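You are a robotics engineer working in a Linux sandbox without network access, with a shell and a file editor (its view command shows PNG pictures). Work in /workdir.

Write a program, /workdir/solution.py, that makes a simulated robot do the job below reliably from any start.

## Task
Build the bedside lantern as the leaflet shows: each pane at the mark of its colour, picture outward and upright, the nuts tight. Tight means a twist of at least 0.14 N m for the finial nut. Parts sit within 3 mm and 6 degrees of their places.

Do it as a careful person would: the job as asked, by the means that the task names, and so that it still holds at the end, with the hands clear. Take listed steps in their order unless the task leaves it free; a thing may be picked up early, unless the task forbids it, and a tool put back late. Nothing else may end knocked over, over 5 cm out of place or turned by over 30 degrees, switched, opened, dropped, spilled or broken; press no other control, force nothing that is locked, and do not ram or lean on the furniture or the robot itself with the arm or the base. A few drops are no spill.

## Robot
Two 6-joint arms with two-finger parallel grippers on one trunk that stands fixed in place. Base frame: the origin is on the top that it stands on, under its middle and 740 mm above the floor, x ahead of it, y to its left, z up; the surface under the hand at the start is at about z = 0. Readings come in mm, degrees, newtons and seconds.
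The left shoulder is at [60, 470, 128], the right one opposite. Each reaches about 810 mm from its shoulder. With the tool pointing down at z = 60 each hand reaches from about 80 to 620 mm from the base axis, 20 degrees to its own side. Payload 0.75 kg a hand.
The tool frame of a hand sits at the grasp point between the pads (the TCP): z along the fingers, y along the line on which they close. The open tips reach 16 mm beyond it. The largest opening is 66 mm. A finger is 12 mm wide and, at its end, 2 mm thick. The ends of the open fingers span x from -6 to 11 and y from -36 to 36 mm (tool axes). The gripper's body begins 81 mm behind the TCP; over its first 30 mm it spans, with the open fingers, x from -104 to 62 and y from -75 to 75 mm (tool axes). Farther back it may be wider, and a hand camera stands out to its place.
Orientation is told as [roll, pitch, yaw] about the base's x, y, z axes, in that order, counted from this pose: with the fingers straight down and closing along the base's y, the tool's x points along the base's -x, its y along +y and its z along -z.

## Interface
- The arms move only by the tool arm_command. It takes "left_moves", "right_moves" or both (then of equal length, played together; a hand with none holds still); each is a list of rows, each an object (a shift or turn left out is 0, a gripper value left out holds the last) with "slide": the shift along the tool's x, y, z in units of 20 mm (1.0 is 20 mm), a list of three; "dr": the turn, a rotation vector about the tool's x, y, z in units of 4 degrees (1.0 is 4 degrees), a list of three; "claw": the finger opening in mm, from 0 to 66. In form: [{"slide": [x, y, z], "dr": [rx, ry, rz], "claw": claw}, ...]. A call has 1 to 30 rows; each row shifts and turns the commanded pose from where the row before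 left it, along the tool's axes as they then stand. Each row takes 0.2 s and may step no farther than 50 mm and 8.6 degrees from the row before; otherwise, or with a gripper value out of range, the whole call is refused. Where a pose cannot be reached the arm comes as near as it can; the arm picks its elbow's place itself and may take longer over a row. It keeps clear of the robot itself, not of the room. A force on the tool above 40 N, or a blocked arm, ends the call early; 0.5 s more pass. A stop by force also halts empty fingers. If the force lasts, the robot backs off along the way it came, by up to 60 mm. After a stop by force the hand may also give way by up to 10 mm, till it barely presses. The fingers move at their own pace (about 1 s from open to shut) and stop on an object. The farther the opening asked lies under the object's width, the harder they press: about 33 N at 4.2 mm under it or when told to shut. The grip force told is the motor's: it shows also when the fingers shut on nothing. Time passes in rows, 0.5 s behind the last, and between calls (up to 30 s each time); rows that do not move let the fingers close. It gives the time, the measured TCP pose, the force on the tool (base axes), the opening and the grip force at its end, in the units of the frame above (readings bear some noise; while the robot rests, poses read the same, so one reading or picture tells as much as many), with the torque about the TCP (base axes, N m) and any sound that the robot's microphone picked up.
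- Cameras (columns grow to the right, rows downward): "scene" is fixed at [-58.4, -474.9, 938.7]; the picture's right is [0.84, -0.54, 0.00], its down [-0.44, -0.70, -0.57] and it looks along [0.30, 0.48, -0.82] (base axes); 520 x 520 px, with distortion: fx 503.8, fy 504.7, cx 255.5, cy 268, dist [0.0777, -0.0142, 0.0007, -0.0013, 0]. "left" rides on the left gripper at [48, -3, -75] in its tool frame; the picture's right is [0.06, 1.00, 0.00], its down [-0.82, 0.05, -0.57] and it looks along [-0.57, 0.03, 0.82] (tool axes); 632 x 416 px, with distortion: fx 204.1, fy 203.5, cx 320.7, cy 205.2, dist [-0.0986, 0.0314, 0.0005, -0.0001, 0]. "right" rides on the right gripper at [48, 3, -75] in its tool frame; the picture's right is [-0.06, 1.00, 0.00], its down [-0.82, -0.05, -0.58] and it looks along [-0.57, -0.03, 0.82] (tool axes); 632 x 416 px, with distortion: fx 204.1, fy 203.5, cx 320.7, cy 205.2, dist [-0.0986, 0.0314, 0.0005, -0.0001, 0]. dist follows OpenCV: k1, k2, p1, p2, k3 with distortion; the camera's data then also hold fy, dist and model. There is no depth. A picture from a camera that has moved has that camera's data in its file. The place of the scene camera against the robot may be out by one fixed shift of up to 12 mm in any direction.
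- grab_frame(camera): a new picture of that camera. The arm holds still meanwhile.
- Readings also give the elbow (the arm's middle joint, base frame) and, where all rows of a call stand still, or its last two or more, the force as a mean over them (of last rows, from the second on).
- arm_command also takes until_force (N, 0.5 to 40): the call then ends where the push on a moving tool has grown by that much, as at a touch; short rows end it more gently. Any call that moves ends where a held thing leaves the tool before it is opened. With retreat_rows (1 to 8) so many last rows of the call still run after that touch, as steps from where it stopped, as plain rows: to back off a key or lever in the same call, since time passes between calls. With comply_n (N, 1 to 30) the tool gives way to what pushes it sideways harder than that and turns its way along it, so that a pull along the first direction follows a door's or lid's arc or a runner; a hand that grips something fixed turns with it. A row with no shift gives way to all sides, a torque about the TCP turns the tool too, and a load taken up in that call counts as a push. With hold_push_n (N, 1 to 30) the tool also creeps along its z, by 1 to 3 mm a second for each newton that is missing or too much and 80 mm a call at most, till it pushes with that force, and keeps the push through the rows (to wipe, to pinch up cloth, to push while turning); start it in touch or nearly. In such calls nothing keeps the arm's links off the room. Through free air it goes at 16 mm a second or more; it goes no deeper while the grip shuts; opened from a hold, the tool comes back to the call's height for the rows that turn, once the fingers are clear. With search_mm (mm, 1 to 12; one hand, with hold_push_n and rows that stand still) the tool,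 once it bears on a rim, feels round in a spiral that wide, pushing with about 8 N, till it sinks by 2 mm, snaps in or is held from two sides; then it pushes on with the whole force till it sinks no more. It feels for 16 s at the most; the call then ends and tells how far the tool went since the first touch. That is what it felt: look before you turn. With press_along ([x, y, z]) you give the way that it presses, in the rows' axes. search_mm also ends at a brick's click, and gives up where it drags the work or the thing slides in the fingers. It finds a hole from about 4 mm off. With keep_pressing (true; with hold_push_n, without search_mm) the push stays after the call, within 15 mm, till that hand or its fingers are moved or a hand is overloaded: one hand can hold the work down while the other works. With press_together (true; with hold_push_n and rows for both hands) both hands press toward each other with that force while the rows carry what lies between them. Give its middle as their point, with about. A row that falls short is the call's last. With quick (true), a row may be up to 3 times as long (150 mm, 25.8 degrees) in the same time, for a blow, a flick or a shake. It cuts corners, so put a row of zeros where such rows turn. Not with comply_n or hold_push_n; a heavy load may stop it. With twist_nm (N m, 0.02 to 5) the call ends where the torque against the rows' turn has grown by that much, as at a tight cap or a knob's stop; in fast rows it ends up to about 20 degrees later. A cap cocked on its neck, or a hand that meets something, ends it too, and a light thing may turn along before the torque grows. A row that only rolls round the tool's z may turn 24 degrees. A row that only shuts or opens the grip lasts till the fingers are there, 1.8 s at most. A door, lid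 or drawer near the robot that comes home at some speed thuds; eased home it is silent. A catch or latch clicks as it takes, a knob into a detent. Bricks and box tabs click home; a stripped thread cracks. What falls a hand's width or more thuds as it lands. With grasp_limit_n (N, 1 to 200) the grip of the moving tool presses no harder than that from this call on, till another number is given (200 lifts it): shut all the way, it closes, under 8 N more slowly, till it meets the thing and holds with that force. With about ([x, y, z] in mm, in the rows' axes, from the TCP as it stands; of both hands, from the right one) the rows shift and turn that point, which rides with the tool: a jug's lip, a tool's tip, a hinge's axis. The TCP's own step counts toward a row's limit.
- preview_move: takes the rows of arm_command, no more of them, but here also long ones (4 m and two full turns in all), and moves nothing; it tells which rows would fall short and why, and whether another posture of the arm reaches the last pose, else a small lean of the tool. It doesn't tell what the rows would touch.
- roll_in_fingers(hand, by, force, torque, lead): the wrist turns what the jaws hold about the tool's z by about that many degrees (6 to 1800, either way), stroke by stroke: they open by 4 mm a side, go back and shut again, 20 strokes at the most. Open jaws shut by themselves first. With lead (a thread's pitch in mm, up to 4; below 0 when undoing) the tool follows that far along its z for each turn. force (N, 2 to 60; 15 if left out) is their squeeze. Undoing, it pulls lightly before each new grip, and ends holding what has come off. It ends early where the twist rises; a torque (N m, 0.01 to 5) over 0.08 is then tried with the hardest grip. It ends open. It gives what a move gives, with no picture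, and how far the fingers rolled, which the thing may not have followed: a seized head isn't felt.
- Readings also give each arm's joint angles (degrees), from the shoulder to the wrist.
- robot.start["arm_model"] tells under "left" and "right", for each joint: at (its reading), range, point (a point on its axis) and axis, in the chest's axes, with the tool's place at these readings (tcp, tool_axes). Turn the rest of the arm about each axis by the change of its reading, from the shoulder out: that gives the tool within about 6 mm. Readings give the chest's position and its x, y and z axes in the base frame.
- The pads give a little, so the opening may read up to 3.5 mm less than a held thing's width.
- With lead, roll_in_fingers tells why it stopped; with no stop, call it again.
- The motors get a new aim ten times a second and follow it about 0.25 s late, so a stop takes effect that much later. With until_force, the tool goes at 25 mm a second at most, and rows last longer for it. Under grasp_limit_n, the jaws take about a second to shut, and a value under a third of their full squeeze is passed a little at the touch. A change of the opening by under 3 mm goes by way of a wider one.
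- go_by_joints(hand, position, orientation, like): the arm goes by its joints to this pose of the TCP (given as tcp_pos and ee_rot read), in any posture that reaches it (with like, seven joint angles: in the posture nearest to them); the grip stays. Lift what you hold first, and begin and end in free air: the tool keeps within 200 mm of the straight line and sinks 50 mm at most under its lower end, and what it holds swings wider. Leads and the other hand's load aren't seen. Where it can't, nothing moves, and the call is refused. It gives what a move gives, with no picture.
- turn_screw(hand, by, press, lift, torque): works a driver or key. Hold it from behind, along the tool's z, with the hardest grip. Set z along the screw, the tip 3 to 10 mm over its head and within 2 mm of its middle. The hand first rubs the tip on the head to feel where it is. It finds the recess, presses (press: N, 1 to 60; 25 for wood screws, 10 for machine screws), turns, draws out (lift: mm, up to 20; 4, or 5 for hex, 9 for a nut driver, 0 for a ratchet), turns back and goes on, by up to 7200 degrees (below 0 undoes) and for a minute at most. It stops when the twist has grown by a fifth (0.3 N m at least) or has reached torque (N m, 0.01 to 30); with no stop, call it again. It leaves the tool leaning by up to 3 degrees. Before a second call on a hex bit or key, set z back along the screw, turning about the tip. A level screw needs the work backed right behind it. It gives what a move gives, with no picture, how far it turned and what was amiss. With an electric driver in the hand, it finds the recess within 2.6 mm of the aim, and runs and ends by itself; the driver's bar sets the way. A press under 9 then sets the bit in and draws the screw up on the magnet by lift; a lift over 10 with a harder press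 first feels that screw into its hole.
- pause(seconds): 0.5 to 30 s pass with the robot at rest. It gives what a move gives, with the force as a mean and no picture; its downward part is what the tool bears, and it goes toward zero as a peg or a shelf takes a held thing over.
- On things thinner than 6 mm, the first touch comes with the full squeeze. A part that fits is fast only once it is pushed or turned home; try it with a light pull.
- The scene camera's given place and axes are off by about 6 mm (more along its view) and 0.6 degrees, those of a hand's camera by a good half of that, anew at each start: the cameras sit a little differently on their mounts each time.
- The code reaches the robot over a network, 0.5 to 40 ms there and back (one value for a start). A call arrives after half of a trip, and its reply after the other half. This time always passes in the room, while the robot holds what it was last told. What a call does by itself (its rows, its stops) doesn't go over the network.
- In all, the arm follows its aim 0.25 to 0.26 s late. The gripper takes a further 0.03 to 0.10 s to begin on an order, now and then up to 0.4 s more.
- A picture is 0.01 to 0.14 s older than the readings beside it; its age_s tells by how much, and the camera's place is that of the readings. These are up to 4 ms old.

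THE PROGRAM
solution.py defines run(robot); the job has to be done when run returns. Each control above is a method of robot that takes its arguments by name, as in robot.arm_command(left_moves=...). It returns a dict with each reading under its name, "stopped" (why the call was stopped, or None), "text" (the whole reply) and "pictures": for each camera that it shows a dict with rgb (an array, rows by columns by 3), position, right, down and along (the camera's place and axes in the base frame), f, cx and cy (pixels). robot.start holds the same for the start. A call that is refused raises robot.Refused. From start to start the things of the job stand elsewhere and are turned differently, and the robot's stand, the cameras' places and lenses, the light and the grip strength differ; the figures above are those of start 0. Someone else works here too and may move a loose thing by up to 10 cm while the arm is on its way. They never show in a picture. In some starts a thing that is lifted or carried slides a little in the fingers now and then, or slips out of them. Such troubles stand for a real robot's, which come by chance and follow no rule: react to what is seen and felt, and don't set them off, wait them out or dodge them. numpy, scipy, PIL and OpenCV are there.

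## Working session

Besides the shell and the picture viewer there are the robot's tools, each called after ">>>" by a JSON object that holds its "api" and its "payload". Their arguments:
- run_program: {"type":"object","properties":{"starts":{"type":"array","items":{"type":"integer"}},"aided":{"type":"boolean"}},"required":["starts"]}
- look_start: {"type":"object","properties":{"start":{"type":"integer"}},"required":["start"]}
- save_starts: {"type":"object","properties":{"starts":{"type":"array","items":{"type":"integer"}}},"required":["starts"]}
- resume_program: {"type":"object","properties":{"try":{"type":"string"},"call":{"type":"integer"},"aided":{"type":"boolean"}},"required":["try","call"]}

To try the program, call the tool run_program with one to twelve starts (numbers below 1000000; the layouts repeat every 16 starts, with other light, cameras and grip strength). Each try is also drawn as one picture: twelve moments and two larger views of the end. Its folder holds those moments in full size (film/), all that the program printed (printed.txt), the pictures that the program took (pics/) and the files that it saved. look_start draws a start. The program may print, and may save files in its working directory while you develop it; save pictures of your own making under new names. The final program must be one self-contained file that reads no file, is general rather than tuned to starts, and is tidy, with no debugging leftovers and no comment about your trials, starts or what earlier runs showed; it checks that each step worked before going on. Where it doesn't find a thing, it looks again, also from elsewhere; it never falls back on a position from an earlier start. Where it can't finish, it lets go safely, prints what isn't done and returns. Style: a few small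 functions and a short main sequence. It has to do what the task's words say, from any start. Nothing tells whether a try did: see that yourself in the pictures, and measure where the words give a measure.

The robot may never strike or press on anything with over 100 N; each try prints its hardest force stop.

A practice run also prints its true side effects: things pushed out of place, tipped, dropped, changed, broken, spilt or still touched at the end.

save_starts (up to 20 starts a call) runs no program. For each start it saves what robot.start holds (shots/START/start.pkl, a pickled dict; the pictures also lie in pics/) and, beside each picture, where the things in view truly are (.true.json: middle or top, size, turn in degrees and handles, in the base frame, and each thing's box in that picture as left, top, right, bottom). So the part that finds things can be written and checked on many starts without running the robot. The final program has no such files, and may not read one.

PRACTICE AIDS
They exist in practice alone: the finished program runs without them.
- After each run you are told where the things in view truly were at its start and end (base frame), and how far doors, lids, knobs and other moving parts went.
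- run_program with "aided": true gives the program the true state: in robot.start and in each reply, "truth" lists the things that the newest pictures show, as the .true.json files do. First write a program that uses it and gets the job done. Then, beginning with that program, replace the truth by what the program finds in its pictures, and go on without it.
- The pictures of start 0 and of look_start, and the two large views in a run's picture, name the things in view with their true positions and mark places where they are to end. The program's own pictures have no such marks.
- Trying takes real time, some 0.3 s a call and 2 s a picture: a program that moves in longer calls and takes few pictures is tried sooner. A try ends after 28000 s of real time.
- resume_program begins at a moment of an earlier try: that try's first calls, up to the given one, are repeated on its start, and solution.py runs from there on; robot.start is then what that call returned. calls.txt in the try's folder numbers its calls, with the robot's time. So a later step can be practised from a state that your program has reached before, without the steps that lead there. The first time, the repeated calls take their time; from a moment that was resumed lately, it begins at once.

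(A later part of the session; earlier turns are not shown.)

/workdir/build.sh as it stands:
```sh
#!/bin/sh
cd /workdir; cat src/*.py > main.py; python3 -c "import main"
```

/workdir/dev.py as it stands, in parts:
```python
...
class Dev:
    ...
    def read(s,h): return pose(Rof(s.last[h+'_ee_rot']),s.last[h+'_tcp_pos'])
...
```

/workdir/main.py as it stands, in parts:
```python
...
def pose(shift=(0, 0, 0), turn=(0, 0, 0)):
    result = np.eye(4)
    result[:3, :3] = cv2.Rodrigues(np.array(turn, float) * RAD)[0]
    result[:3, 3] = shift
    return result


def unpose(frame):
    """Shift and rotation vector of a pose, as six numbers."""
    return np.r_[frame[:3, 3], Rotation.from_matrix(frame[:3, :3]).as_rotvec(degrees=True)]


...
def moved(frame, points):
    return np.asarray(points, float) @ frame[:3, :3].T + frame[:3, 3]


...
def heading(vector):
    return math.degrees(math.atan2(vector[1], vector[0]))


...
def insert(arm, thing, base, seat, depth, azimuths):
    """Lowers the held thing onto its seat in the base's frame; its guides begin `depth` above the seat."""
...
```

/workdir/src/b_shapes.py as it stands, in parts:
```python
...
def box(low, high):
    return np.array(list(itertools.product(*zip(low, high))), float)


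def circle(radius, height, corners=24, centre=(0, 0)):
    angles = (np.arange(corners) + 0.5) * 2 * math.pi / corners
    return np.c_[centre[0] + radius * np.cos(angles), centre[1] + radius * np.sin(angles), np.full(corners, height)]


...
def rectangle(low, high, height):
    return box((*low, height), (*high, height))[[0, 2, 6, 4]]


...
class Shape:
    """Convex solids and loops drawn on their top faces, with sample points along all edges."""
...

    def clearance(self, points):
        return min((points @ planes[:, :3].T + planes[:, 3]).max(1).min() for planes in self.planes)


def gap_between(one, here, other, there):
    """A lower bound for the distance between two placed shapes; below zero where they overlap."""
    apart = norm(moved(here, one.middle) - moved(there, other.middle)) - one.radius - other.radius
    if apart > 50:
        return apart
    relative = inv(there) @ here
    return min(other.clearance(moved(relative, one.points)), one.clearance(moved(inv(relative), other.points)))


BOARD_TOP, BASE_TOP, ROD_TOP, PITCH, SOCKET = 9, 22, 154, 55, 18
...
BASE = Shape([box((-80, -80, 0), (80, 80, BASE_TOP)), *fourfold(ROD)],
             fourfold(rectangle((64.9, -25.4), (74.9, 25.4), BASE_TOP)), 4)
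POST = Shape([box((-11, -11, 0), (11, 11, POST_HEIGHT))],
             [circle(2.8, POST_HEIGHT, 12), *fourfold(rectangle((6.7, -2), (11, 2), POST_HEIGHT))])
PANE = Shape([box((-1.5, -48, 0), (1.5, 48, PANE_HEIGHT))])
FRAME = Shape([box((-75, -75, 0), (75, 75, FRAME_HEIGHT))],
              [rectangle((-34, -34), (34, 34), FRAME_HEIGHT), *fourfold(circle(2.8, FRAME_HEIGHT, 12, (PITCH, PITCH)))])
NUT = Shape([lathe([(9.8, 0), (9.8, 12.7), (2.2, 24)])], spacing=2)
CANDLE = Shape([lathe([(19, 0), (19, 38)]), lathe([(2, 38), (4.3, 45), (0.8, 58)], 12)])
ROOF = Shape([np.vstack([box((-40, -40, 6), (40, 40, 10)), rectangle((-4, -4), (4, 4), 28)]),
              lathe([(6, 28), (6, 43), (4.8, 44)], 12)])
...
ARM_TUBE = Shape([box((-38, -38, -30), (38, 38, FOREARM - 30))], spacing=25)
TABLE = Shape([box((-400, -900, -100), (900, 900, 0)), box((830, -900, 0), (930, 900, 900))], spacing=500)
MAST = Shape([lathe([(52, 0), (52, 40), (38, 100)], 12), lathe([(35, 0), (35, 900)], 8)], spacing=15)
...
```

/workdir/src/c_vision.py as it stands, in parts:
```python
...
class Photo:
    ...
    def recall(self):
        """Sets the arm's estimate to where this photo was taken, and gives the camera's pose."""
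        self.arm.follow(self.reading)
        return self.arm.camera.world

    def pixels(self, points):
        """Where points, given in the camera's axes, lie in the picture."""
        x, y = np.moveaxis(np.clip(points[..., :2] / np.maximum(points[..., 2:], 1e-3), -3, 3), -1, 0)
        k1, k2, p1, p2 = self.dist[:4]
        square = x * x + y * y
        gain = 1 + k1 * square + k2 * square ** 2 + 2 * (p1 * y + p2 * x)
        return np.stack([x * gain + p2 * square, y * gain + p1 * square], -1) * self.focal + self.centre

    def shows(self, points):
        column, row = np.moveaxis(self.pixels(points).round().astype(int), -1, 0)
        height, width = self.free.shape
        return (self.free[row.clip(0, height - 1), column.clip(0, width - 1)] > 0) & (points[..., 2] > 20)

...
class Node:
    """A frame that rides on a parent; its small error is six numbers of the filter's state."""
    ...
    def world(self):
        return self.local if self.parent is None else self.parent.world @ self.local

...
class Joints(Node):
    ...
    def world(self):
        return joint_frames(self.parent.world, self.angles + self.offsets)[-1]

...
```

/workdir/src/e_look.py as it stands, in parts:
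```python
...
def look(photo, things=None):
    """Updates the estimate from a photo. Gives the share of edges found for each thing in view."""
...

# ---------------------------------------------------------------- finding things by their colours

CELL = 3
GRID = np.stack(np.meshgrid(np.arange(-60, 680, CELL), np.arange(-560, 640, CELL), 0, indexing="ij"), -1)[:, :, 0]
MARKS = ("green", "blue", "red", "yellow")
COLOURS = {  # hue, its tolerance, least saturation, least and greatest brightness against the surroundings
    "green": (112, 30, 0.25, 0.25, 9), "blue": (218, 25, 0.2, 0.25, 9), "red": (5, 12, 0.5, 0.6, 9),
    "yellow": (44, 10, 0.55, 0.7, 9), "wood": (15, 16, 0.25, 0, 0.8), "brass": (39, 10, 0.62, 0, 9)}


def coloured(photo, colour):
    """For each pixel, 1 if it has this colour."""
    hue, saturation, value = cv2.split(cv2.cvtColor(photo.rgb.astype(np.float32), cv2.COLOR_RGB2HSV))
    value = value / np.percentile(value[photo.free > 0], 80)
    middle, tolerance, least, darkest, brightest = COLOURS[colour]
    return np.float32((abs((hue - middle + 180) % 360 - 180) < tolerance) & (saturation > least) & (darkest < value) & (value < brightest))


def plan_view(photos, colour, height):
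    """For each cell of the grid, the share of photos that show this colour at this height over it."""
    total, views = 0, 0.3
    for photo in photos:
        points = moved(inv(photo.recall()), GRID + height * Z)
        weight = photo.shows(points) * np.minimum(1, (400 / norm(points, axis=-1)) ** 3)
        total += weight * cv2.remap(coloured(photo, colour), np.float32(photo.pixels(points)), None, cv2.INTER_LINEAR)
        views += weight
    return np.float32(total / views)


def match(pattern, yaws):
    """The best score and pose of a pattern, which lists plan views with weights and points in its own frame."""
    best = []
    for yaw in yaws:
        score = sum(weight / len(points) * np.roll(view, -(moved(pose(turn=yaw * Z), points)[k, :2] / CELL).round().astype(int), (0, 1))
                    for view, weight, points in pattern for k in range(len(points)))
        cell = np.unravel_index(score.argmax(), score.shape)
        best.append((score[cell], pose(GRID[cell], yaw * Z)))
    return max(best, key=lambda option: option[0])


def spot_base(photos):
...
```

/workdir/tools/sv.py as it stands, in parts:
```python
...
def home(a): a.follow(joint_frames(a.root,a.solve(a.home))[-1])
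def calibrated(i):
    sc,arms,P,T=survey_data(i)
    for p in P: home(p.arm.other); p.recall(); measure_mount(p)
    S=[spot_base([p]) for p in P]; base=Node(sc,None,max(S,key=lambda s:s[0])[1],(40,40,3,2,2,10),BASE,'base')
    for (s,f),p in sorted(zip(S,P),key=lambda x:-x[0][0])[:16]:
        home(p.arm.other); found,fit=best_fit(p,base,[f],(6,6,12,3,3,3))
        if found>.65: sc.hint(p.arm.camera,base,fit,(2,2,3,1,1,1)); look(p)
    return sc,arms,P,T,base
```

```bash
cd /workdir && python3 - <<'EOF'
s=open('src/e_look.py').read()
a=s.index('# ---------------------------------------------------------------- finding things')
s=s[:a]+'''# ---------------------------------------------------------------- finding things by their colours

CELL = 3
GRID = np.stack(np.meshgrid(np.arange(-60, 680, CELL), np.arange(-560, 640, CELL), 0, indexing="ij"), -1)[:, :, 0]
MARKS = ("green", "blue", "red", "yellow")
COLOURS = {  # hue, its tolerance, least saturation, least and greatest brightness against the surroundings
    "green": (112, 30, 0.25, 0.25, 9), "blue": (218, 25, 0.2, 0.25, 9), "red": (5, 12, 0.5, 0.6, 9),
    "yellow": (44, 10, 0.55, 0.7, 9), "wood": (16, 16, 0.22, 0.08, 0.85), "brass": (41, 9, 0.55, 0.15, 9)}

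POSTS_IN_JIG = [pose((-120, 140 + 66 * k, BOARD_TOP)) for k in range(4)]
PANES_IN_JIG = [pose((x, y, BOARD_TOP), -1.5 * Y) for x in (-20, 100) for y in (170, 305)]
FRAME_IN_JIG = pose((65, -205, 21))
POST_PLACES = np.array([place[:3, 3] for place in POSTS_IN_JIG])

PATTERNS = {  # colour, height, weight, and the points where to look for it
    BASE: [(colour, BOARD_TOP + BASE_TOP, weight, moved(pose(turn=90 * k * Z), points)) for k, colour in enumerate(MARKS)
           for weight, points in ((0.25, box((68, -15, 0), (72, 15, 0))[::2]), (-0.25, [(45, 0, 0), (95, 0, 0)]))],
    BOARD: [("wood", 29, 0.5, circle(57, 0, 8, FRAME_IN_JIG[:2, 3])), ("wood", 29, -0.25, circle(12, 0, 4, FRAME_IN_JIG[:2, 3])),
            ("wood", 29, -0.25, circle(105, 0, 8, FRAME_IN_JIG[:2, 3])),
            ("wood", 110, 0.5, POST_PLACES), ("wood", 110, -0.5, POST_PLACES + 33 * Y)],
    ROOF: [("wood", 16, 0.6, circle(42, 0, 4)), ("wood", 16, -0.6, circle(62, 0, 8)), ("brass", 40, 0.5, circle(3, 0, 4))],
    CANDLE: [("white", 38, 2, circle(11, 0, 8)), ("white", 38, -2, circle(34, 0, 12))],
    NUT: [("brass", 15, 1, circle(4, 0, 4)), ("brass", 15, -1, circle(24, 0, 8))],
}
PATTERN_YAWS = {BASE: range(0, 360, 6), BOARD: range(-10, 11, 2), ROOF: range(0, 90, 10)}


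def coloured(photo, colour):
    """How much each pixel has of this colour."""
    hue, saturation, value = cv2.split(cv2.cvtColor(photo.rgb.astype(np.float32), cv2.COLOR_RGB2HSV))
    value = value / np.percentile(value[photo.free > 0], 80)
    if colour == "white":
        return np.float32(value * (1 - saturation)).clip(0.5)
    middle, tolerance, least, darkest, brightest = COLOURS[colour]
    return np.float32((abs((hue - middle + 180) % 360 - 180) < tolerance) & (saturation > least)
                      & (darkest < value) & (value < brightest))


def plan_view(photos, colour, height):
    """For each cell of the grid, how much of this colour the photos show at this height over it."""
    total, views = 0.03 * (colour == "white"), 0.05
    for photo in photos:
        points = moved(inv(photo.recall()), GRID + height * Z)
        weight = photo.shows(points) * np.minimum(1, (380 / norm(points, axis=-1)) ** 3)
        total += weight * cv2.remap(coloured(photo, colour), np.float32(photo.pixels(points)), None, cv2.INTER_LINEAR)
        views += weight
    view = np.float32(total / views)
    return cv2.GaussianBlur(cv2.dilate(view, np.ones((3, 3))) if colour in MARKS else view, (0, 0), 0.8)


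def spot(photos, shape, penalty=0):
    """The score and the pose on the table at which a shape's pattern of colours fits the photos best."""
    views = {(colour, height): None for colour, height, _, _ in PATTERNS[shape]}
    views = {key: plan_view(photos, *key) for key in views}
    options = []
    for yaw in PATTERN_YAWS.get(shape, [0]):
        score = sum(weight / len(points) * np.roll(views[colour, height], -cells, (0, 1))
                    for colour, height, weight, points in PATTERNS[shape]
                    for cells in (moved(pose(turn=yaw * Z), points)[:, :2] / CELL).round().astype(int)) - penalty
        cell = np.unravel_index(score.argmax(), score.shape)
        options.append((score[cell], pose(GRID[cell], yaw * Z)))
    return max(options, key=lambda option: option[0])


def taken(scene, sought=None):
    """The cells of the grid on which other things stand."""
    placed = [(thing.shape, thing.world) for thing in scene.things if thing is not sought and thing.world[2, 3] < 30]
    return sum(shape.distances(moved(inv(place), GRID + (place[2, 3] + 7) * Z)) < 10 for shape, place in placed + scene.fixtures) > 0


'''
open('src/e_look.py','w').write(s)
s=open('src/b_shapes.py').read()
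s=s.replace('''    def clearance(self, points):
        return min((points @ planes[:, :3].T + planes[:, 3]).max(1).min() for planes in self.planes)
''','''    def distances(self, points):
        return np.min([(points @ planes[:, :3].T + planes[:, 3]).max(-1) for planes in self.planes], axis=0)
''').replace("min(other.clearance(moved(relative, one.points)), one.clearance(moved(inv(relative), other.points)))","min(other.distances(moved(relative, one.points)).min(), one.distances(moved(inv(relative), other.points)).min())")
s=s.replace('''TABLE = Shape([box((-400, -900, -100), (900, 900, 0)),''','''BOARD = Shape([box((-170, -390, 0), (170, 390, BOARD_TOP - 2))], spacing=500)
LEAFLET = Shape([np.vstack([rectangle((200, -215), (400, 215), 0), rectangle((372, -215), (378, 215), 275)])], spacing=20)
TABLE = Shape([box((-400, -900, -100), (900, 900, -2)),''')
open('src/b_shapes.py','w').write(s)
EOF
./build.sh; sed -i 's/S=\[spot_base(\[p\]) for p in P\]/S=[(s,shifted(f,9*Z)) for s,f in (spot([p],BASE) for p in P)]/' tools/sv.py
cat > /tmp/t5.py <<'EOF'
import sys; sys.path.insert(0,'/workdir/tools')
from sv import *
for i in map(int,sys.argv[1:]):
    t0=time.time(); sc,arms,P,T,base=calibrated(i); t1=time.time()
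    g=lambda n:[np.array(t['centre'],float) for t in T if t['name']==n]
    e=lambda f,n:'%.0f'%min(norm((c-f[:3,3])[:2]) for c in g(n))
    s,f=spot(P,BOARD); o=f'{i} jig {s:.2f}/'+e(f@FRAME_IN_JIG,'top frame')+f'/{heading(f[:3,0]):.0f}'
    jig=Node(sc,None,f,(4,4,.3,.05,.05,1))
    for l,sh,n in [(l,POST,'post') for l in POSTS_IN_JIG]+[(l,PANE,'pane') for l in PANES_IN_JIG]+[(FRAME_IN_JIG,FRAME,'frame')]: Node(sc,jig,l,(1,1,.3,.3,1 if sh is PANE else .3,1),sh,n)
    for p in P: home(p.arm.other); look(p)
    o+=' -> '+e(jig.world@FRAME_IN_JIG,'top frame')+' base '+e(base.world@pose((0,0,77)),'lantern base')
    sc.fixtures.append((LEAFLET,jig.world)); t2=time.time()
    for sh,n,k in ((ROOF,'lantern roof',1),(CANDLE,'battery candle',1),(NUT,'finial nut',4)):
        o+=' '+n.split()[-1]
        for j in range(k+1):
            s,f=spot(P,sh,taken(sc)); o+=f' {s:.2f}/'+e(f,n)
            if j<k: Node(sc,None,f,np.ones(6),sh,n)
    print(o,f'{t1-t0:.0f} {t2-t1:.0f} {time.time()-t2:.0f}s',flush=True)
EOF
export OMP_NUM_THREADS=1; (python3 /tmp/t5.py 16 17 18 19 20 21 22 23 > /tmp/o1 &  python3 /tmp/t5.py 24 25 26 27 28 29 30 31 > /tmp/o2; wait; cat /tmp/o1 /tmp/o2)
```

```text
16 jig 0.68/10/-2 -> 3 base 3 roof -0.20/3 -0.20/3 candle -0.21/4 -0.21/4 nut -0.05/3 -0.05/3 -0.05/3 -0.05/3 -0.05/3 4 2 6s
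17 jig 0.63/9/-2 -> 4 base 4 roof -0.25/5 -0.25/5 candle -0.10/5 -0.10/5 nut -0.03/5 -0.03/5 -0.03/5 -0.03/5 -0.03/5 4 1 6s
18 jig 0.68/4/0 -> 4 base 3 roof -0.22/6 -0.22/6 candle -0.31/9 -0.31/9 nut -0.08/6 -0.08/6 -0.08/6 -0.08/6 -0.08/6 4 1 6s
19 jig 0.65/7/0 -> 3 base 3 roof -0.24/5 -0.24/5 candle 0.01/6 0.01/6 nut -0.10/0 -0.10/0 -0.10/0 -0.10/0 -0.10/0 4 2 6s
20 jig 0.67/9/0 -> 5 base 4 roof -0.21/6 -0.21/6 candle 0.04/3 0.04/3 nut -0.09/4 -0.09/4 -0.09/4 -0.09/4 -0.09/4 4 2 6s
21 jig 0.66/16/2 -> 9 base 7 roof -0.19/7 -0.19/7 candle -0.32/10 -0.32/10 nut -0.07/10 -0.07/10 -0.07/10 -0.07/10 -0.07/10 4 2 6s
22 jig 0.70/1/0 -> 5 base 5 roof -0.17/2 -0.17/2 candle -0.36/11 -0.36/11 nut -0.10/6 -0.10/6 -0.10/6 -0.10/6 -0.10/6 4 2 6s
23 jig 0.63/16/0 -> 8 base 6 roof -0.31/7 -0.31/7 candle -0.20/10 -0.20/10 nut -0.11/10 -0.11/10 -0.11/10 -0.11/10 -0.11/10 4 2 6s
24 jig 0.65/13/0 -> 4 base 3 roof -0.41/4 -0.41/4 candle -0.27/1 -0.27/1 nut -0.10/4 -0.10/4 -0.10/4 -0.10/4 -0.10/4 4 2 6s
25 jig 0.69/11/0 -> 6 base 6 roof -0.19/4 -0.19/4 candle -0.28/4 -0.28/4 nut -0.09/4 -0.09/4 -0.09/4 -0.09/4 -0.09/4 4 2 6s
26 jig 0.64/5/0 -> 2 base 1 roof -0.23/1 -0.23/1 candle -0.29/4 -0.29/4 nut -0.06/1 -0.06/1 -0.06/1 -0.06/1 -0.06/1 4 2 6s
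27 jig 0.68/11/0 -> 4 base 3 roof -0.16/4 -0.16/4 candle -0.27/1 -0.27/1 nut -0.08/1 -0.08/1 -0.08/1 -0.08/1 -0.08/1 4 2 6s
28 jig 0.67/14/0 -> 6 base 7 roof -0.22/9 -0.22/9 candle 0.15/6 0.15/6 nut -0.12/5 -0.12/5 -0.12/5 -0.12/5 -0.12/5 4 2 6s
29 jig 0.70/13/2 -> 8 base 9 roof -0.16/4 -0.16/4 candle -0.45/6 -0.45/6 nut -0.07/5 -0.07/5 -0.07/5 -0.07/5 -0.07/5 4 2 6s
30 jig 0.66/6/0 -> 1 base 1 roof -0.17/2 -0.17/2 candle -0.44/6 -0.44/6 nut -0.09/3 -0.09/3 -0.09/3 -0.09/3 -0.09/3 4 2 6s
31 jig 0.70/7/0 -> 3 base 4 roof -0.13/2 -0.13/2 candle -0.42/1 -0.42/1 nut -0.09/3 -0.09/3 -0.09/3 -0.09/3 -0.09/3 4 2 6s
```

```bash
cd /workdir && sed -i 's/GRID + (place\[2, 3\] + 7) \* Z/GRID + 25 * Z/' src/e_look.py && python3 - <<'EOF'
s=open('/workdir/src/e_look.py').read()
a=s.index('def taken(')
s=s[:a]+'''def taken(scene, sought=None):
    """The cells of the grid on which other things stand."""
    placed = [(thing.shape, thing.world) for thing in scene.things if thing is not sought] + scene.fixtures
    return sum(shape.distances(moved(inv(place), GRID + 20 * Z)) < 10 for shape, place in placed) > 0


'''
open('/workdir/src/e_look.py','w').write(s)
s=open('/tmp/t5.py').read()
s=s.replace("+' base '+e(base.world@pose((0,0,77)),'lantern base')","+' base '+f1(moved(base.world,77*Z)-g('lantern base')[0],0)+''.join(f1(unpose(inv(a.root)@a.stand.local)[:3],0) for a in arms.values())")
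open('/tmp/t5.py','w').write(s)
EOF
./build.sh; export OMP_NUM_THREADS=1; (python3 /tmp/t5.py 16 17 18 19 20 21 22 23 > /tmp/o1 &  python3 /tmp/t5.py 24 25 26 27 28 29 30 31 > /tmp/o2; wait; cat /tmp/o1 /tmp/o2)
```

```text
16 jig 0.68/10/-2 -> 3 base [-3 -1 -0][-2 1 0][-3 -0 1] roof 0.80/3 0.40/1024 candle 0.79/4 0.42/417 nut 0.95/3 0.93/4 0.92/4 0.90/4 0.41/20 4 2 6s
17 jig 0.63/9/-2 -> 4 base [4 2 -0][6 -4 -1][-0 1 1] roof 0.75/5 0.37/522 candle 0.90/5 0.44/637 nut 0.97/5 0.97/4 0.96/3 0.91/4 0.36/599 4 1 6s
18 jig 0.68/4/0 -> 4 base [-3 -2 -1][-1 -1 -0][-0 2 2] roof 0.78/6 0.39/959 candle 0.69/9 0.43/437 nut 0.92/6 0.90/5 0.84/6 0.82/6 0.23/127 4 2 6s
19 jig 0.65/7/0 -> 3 base [-3 1 -1][1 3 0][0 -3 3] roof 0.76/5 0.31/755 candle 1.01/6 0.51/485 nut 0.90/0 0.85/1 0.84/2 0.79/8 0.15/424 4 2 5s
20 jig 0.67/9/0 -> 5 base [-4 2 -1][-3 5 0][-7 -6 3] roof 0.79/6 0.29/285 candle 1.04/3 0.48/477 nut 0.91/4 0.90/1 0.87/6 0.73/5 0.27/128 3 2 5s
21 jig 0.66/16/2 -> 9 base [6 3 -0][-1 3 -1][2 -1 3] roof 0.81/7 0.40/800 candle 0.68/10 0.43/156 nut 0.93/10 0.90/9 0.86/7 0.85/9 0.37/18 3 1 5s
22 jig 0.70/1/0 -> 5 base [2 -4 -1][2 1 0][-3 1 2] roof 0.83/2 0.30/673 candle 0.64/11 0.45/228 nut 0.90/6 0.89/8 0.85/6 0.83/5 0.24/17 3 2 5s
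23 jig 0.63/16/0 -> 8 base [6 3 -1][-0 3 -1][1 -0 3] roof 0.69/7 0.34/770 candle 0.80/10 0.57/330 nut 0.89/10 0.84/10 0.79/10 0.73/4 0.27/18 4 2 6s
24 jig 0.65/13/0 -> 4 base [2 3 -1][-1 4 -0][3 -2 3] roof 0.59/4 0.41/1044 candle 0.73/1 0.49/349 nut 0.90/4 0.89/4 0.86/2 0.85/1 0.23/17 4 2 6s
25 jig 0.69/11/0 -> 6 base [-6 2 -1][-4 2 0][-2 -1 3] roof 0.81/4 0.30/796 candle 0.72/4 0.50/239 nut 0.91/4 0.88/6 0.85/8 0.71/5 0.21/11 4 2 6s
26 jig 0.64/5/0 -> 2 base [-1 1 -1][-1 1 1][-1 -1 2] roof 0.77/1 0.35/178 candle 0.71/4 0.45/402 nut 0.94/1 0.91/2 0.90/1 0.89/1 0.25/130 3 2 6s
27 jig 0.68/11/0 -> 4 base [-3 1 -1][-3 3 1][-4 -2 2] roof 0.84/4 0.30/537 candle 0.73/1 0.47/277 nut 0.92/1 0.89/1 0.87/2 0.83/2 0.25/20 4 2 5s
28 jig 0.67/14/0 -> 6 base [-7 -1 -0][-4 3 -0][-4 -5 3] roof 0.78/9 0.33/994 candle 1.15/6 0.54/460 nut 0.88/5 0.85/8 0.73/8 0.72/6 0.18/229 3 2 5s
29 jig 0.70/13/2 -> 8 base [-9 2 0][-2 1 1][1 1 2] roof 0.84/4 0.32/112 candle 0.55/6 0.46/157 nut 0.93/5 0.90/15 0.88/4 0.82/13 0.23/17 3 2 5s
30 jig 0.66/6/0 -> 1 base [-0 -1 0][3 -5 1][2 2 2] roof 0.83/2 0.33/201 candle 0.56/6 0.46/232 nut 0.91/3 0.89/3 0.89/3 0.70/2 0.24/95 3 2 5s
31 jig 0.70/7/0 -> 3 base [-4 0 -0][-2 -1 1][-0 1 2] roof 0.87/2 0.31/977 candle 0.58/1 0.47/227 nut 0.91/3 0.90/3 0.86/3 0.82/3 0.23/19 3 1 6s
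```

```bash
cd /workdir && ls -la . src tools
```

```text
.:
total 120
drwxr-xr-x 10 agent agent  4096 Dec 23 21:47 .
drwxr-xr-x 22 root  root   4096 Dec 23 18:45 ..
drwxr-xr-x  2 agent agent  4096 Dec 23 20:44 __pycache__
-rwxr-xr-x  1 agent agent    72 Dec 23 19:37 build.sh
-rw-r--r--  1 agent agent  2991 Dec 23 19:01 dev.py
-rw-r--r--  1 agent agent  7611 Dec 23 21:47 devtools.py
-rw-r--r--  1 agent agent  1212 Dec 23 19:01 kin.py
-rw-r--r--  1 agent agent 40804 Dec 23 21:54 main.py
drwxr-xr-x  3 agent agent  4096 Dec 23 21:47 old
drwxr-xr-x  2 agent agent  4096 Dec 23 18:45 pics
drwxr-xr-x 59 agent agent  4096 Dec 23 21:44 runs
drwxr-xr-x 18 agent agent  4096 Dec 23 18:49 shots
-rw-r--r--  1 agent agent  1107 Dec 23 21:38 solution.py
drwxr-xr-x  2 agent agent  4096 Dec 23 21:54 src
drwxr-xr-x  3 agent agent  4096 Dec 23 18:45 start0
drwxr-xr-x  2 agent agent  4096 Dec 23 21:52 tools
-rw-r--r--  1 agent agent  2796 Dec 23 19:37 vis0.py
-rw-r--r--  1 agent agent  6656 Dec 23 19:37 vis1.py

src:
total 56
drwxr-xr-x  2 agent agent  4096 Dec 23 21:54 .
drwxr-xr-x 10 agent agent  4096 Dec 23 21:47 ..
-rw-r--r--  1 agent agent  3442 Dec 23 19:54 a_geometry.py
-rw-r--r--  1 agent agent  6005 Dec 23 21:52 b_shapes.py
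-rw-r--r--  1 agent agent 11054 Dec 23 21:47 c_vision.py
-rw-r--r--  1 agent agent  7649 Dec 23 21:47 d_arm.py
-rw-r--r--  1 agent agent  6171 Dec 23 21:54 e_look.py
-rw-r--r--  1 agent agent  6483 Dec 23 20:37 f_handle.py

tools:
total 32
drwxr-xr-x  2 agent agent 4096 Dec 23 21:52 .
drwxr-xr-x 10 agent agent 4096 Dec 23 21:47 ..
-rw-r--r--  1 agent agent  824 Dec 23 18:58 crop.py
-rw-r--r--  1 agent agent  720 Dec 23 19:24 layouts.py
-rw-r--r--  1 agent agent  736 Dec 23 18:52 m.py
-rw-r--r--  1 agent agent 1160 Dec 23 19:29 plot.py
-rw-r--r--  1 agent agent 1335 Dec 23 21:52 sv.py
-rw-r--r--  1 agent agent 1512 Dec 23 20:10 topdown.py
```

```bash
cd /workdir && cat src/a_geometry.py src/b_shapes.py
```

```text
"""Builds the bedside lantern: candle, posts, panes, top frame, nuts and roof on the base.

The hand cameras find the parts by colour and then follow them by their edges. One Kalman filter holds
the poses of all parts and the errors of both arms, so each picture also calibrates the arm that took it.
Lengths are in mm and angles in degrees; a pose is a 4 x 4 matrix.
"""
import functools
import itertools
import math

import cv2
import numpy as np
from numpy.linalg import inv, norm
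from scipy.spatial import ConvexHull
from scipy.spatial.transform import Rotation

RAD = math.pi / 180
X, Y, Z = np.eye(3)


class Failure(Exception):
    """A step could not be done."""


# ---------------------------------------------------------------- geometry

def pose(shift=(0, 0, 0), turn=(0, 0, 0)):
    result = np.eye(4)
    result[:3, :3] = cv2.Rodrigues(np.array(turn, float) * RAD)[0]
    result[:3, 3] = shift
    return result


def unpose(frame):
    """Shift and rotation vector of a pose, as six numbers."""
    return np.r_[frame[:3, 3], Rotation.from_matrix(frame[:3, :3]).as_rotvec(degrees=True)]


def nudged(frame, step):
    return frame @ pose(step[:3], step[3:])


def shifted(frame, shift):
    return pose(shift) @ frame


def between(first, second, share):
    return nudged(first, share * unpose(inv(first) @ second))


def moved(frame, points):
    return np.asarray(points, float) @ frame[:3, :3].T + frame[:3, 3]


def unit(vectors):
    return vectors / (norm(vectors, axis=-1, keepdims=True) + 1e-12)


def heading(vector):
    return math.degrees(math.atan2(vector[1], vector[0]))


def tilt(frame):
    return math.degrees(math.acos(np.clip(frame[2, 2], -1, 1)))


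def adjoint(frame):
    """Turns a small step in the frame's own axes into a twist in its parent's axes."""
    axes = frame[:3, :3]
    return np.block([[axes, np.cross(frame[:3, 3], axes.T).T * RAD], [np.zeros((3, 3)), axes]])


def pointing(place, yaw, lean=0, bank=0):
    """Tool pose with the fingers down, leaning forward along the yaw and banked to the side."""
    return pose(place, yaw * Z) @ pose(turn=(180 - lean) * Y) @ pose(turn=bank * X)


# ---------------------------------------------------------------- kinematics

UPPER_ARM, FOREARM, HAND = 305.94, 300.0, 199.7
LINKS = ((0, Z), (0, Y), (UPPER_ARM, Y), (0, Z), (FOREARM, Y), (0, Z))
LOWEST = np.array([-170, -85, 16, -150, 18, -168])
HIGHEST = np.array([170, 76, 158, 150, 121, 168])


def joint_frames(root, angles):
    """The frames of the six joints, and last that of the tool."""
    frames = []
    for (length, axis), angle in zip(LINKS, angles):
        root = root @ pose(length * Z, angle * axis)
        frames.append(root)
    return frames + [root @ pose(HAND * Z)]


def joint_angles(root, tool):
    """Inverse kinematics, elbow up. Out of reach, the elbow comes out straight."""
    tool = inv(root) @ tool
    wrist = tool[:3, 3] - HAND * tool[:3, 2]
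    elbow = math.acos(np.clip((wrist @ wrist - UPPER_ARM ** 2 - FOREARM ** 2) / (2 * UPPER_ARM * FOREARM), -1, 1))
    shoulder = (math.atan2(norm(wrist[:2]), wrist[2])
                - math.atan2(FOREARM * math.sin(elbow), UPPER_ARM + FOREARM * math.cos(elbow)))
    rest = inv(pose(turn=heading(wrist) * Z) @ pose(turn=(shoulder + elbow) / RAD * Y)) @ tool
    return np.array([heading(wrist), shoulder / RAD, elbow / RAD,
                     heading(rest[:2, 2]), tilt(rest), heading(rest[2, :2] * (-1, 1))])


# ---------------------------------------------------------------- shapes

def box(low, high):
    return np.array(list(itertools.product(*zip(low, high))), float)


def circle(radius, height, corners=24, centre=(0, 0)):
    angles = (np.arange(corners) + 0.5) * 2 * math.pi / corners
    return np.c_[centre[0] + radius * np.cos(angles), centre[1] + radius * np.sin(angles), np.full(corners, height)]


def lathe(profile, corners=24, centre=(0, 0)):
    return np.vstack([circle(radius, height, corners, centre) for radius, height in profile])


def rectangle(low, high, height):
    return box((*low, height), (*high, height))[[0, 2, 6, 4]]


def fourfold(*parts):
    return [moved(pose(turn=90 * k * Z), part) for k in range(4) for part in parts]


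class Shape:
    """Convex solids and loops drawn on their top faces, with sample points along all edges."""

    def __init__(self, solids, loops=(), spacing=3.0):
        self.solids, self.planes, edges = solids, [], []
        for corners in solids:
            hull = ConvexHull(corners)
            self.planes.append(np.unique(hull.equations.round(5), axis=0))
            for i, neighbours in enumerate(hull.neighbors):
                for j in neighbours[neighbours > i]:
                    faces = hull.equations[[i, j], :3]
                    if faces[0] @ faces[1] < 0.9999:
                        edges.append((*corners[np.intersect1d(hull.simplices[i], hull.simplices[j])], *faces))
        edges += [(a, b, Z, Z) for loop in loops for a, b in zip(loop, np.roll(loop, 1, axis=0))]
        rows = []
        for a, b, one, other in edges:
            count = math.ceil(norm(b - a) / spacing)
            rows += [(a + (b - a) * (k + 0.5) / count, (b - a) / count, one, other) for k in range(count)]
        self.samples = np.array(rows)
        bend = (self.samples[:, 2] * self.samples[:, 3]).sum(1)
        self.sharp = (bend < 0.8) | (bend > 0.9999)
        corners = np.vstack(solids)
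        self.middle = (corners.min(0) + corners.max(0)) / 2
        self.radius = norm(corners - self.middle, axis=1).max()
        points = np.vstack([corners, self.samples[:, 0]])
        self.points = points[np.unique((points / 5).round(), axis=0, return_index=True)[1]]

    def edges(self, eye):
        """Points and steps along the outline and the sharp edges that face an eye."""
        front = ((eye - self.samples[:, :1]) * self.samples[:, 2:]).sum(2) > 0
        return self.samples[(front[:, 0] != front[:, 1]) | (front[:, 0] & self.sharp), :2]

    def hides(self, points, eye):
        hidden, rays = np.zeros(len(points), bool), unit(points - eye)
        if not np.any(norm(np.cross(self.middle - eye, rays), axis=1) < self.radius):
            return hidden
        for planes in self.planes:
            near = points @ planes[:, :3].T + planes[:, 3] + 0.2
            rate = planes[:, :3] @ eye + planes[:, 3] + 0.2 - near + 1e-9
            crossing = -near / rate
            hidden |= np.where(rate < 0, crossing, 0).max(1).clip(0) < np.where(rate > 0, crossing, 1).min(1).clip(None, 1)
        return hidden

    def distances(self, points):
        return np.min([(points @ planes[:, :3].T + planes[:, 3]).max(-1) for planes in self.planes], axis=0)


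def gap_between(one, here, other, there):
    """A lower bound for the distance between two placed shapes; below zero where they overlap."""
    apart = norm(moved(here, one.middle) - moved(there, other.middle)) - one.radius - other.radius
    if apart > 50:
        return apart
    relative = inv(there) @ here
    return min(other.distances(moved(relative, one.points)).min(), one.distances(moved(inv(relative), other.points)).min())


BOARD_TOP, BASE_TOP, ROD_TOP, PITCH, SOCKET = 9, 22, 154, 55, 18
POST_HEIGHT, PANE_HEIGHT, FRAME_HEIGHT = 120, 115, 8
ROD = lathe([(2.1, BASE_TOP), (2.1, ROD_TOP)], 12, (PITCH, PITCH))
BASE = Shape([box((-80, -80, 0), (80, 80, BASE_TOP)), *fourfold(ROD)],
             fourfold(rectangle((64.9, -25.4), (74.9, 25.4), BASE_TOP)), 4)
POST = Shape([box((-11, -11, 0), (11, 11, POST_HEIGHT))],
             [circle(2.8, POST_HEIGHT, 12), *fourfold(rectangle((6.7, -2), (11, 2), POST_HEIGHT))])
PANE = Shape([box((-1.5, -48, 0), (1.5, 48, PANE_HEIGHT))])
FRAME = Shape([box((-75, -75, 0), (75, 75, FRAME_HEIGHT))],
              [rectangle((-34, -34), (34, 34), FRAME_HEIGHT), *fourfold(circle(2.8, FRAME_HEIGHT, 12, (PITCH, PITCH)))])
NUT = Shape([lathe([(9.8, 0), (9.8, 12.7), (2.2, 24)])], spacing=2)
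CANDLE = Shape([lathe([(19, 0), (19, 38)]), lathe([(2, 38), (4.3, 45), (0.8, 58)], 12)])
ROOF = Shape([np.vstack([box((-40, -40, 6), (40, 40, 10)), rectangle((-4, -4), (4, 4), 28)]),
              lathe([(6, 28), (6, 43), (4.8, 44)], 12)])

FINGER = np.array([(8.8, 0.25, 16.5), (-1.15, -0.12, 15.5), (15.2, 17.5, -19), (-18.5, 4.74, -31)])


def fingers(gap):
    return [(FINGER + gap / 2 * Y) * (1, side, 1) for side in (1, -1)]


@functools.lru_cache(None)
def gripper(gap):
    """The fingers at this opening, and their rail, the two cameras and the wrist with some room around them."""
    finger = np.vstack([rectangle((-2, 0), (9.5, 2.5), 16.5), box((-27, 0, -68), (27, 24, -35))]) + gap / 2 * Y
    return Shape([finger, finger * (1, -1, 1), box((-31, -81, -100), (31, 81, -64)), box((27, -16, -97), (67, 16, -68)),
                  box((-110, -27, -139), (-36, 27, -80)), box((-36, -36, -228), (36, 36, -97))], spacing=8)


ARM_TUBE = Shape([box((-38, -38, -30), (38, 38, FOREARM - 30))], spacing=25)
BOARD = Shape([box((-170, -390, 0), (170, 390, BOARD_TOP - 2))], spacing=500)
LEAFLET = Shape([np.vstack([rectangle((200, -215), (400, 215), 0), rectangle((372, -215), (378, 215), 275)])], spacing=20)
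TABLE = Shape([box((-400, -900, -100), (900, 900, -2)), box((830, -900, 0), (930, 900, 900))], spacing=500)
MAST = Shape([lathe([(52, 0), (52, 40), (38, 100)], 12), lathe([(35, 0), (35, 900)], 8)], spacing=15)
ARM_FOOT = Shape([box((-105, -105, -128), (105, 105, -105)), lathe([(80, -128), (80, 30)], 8)], spacing=20)
```

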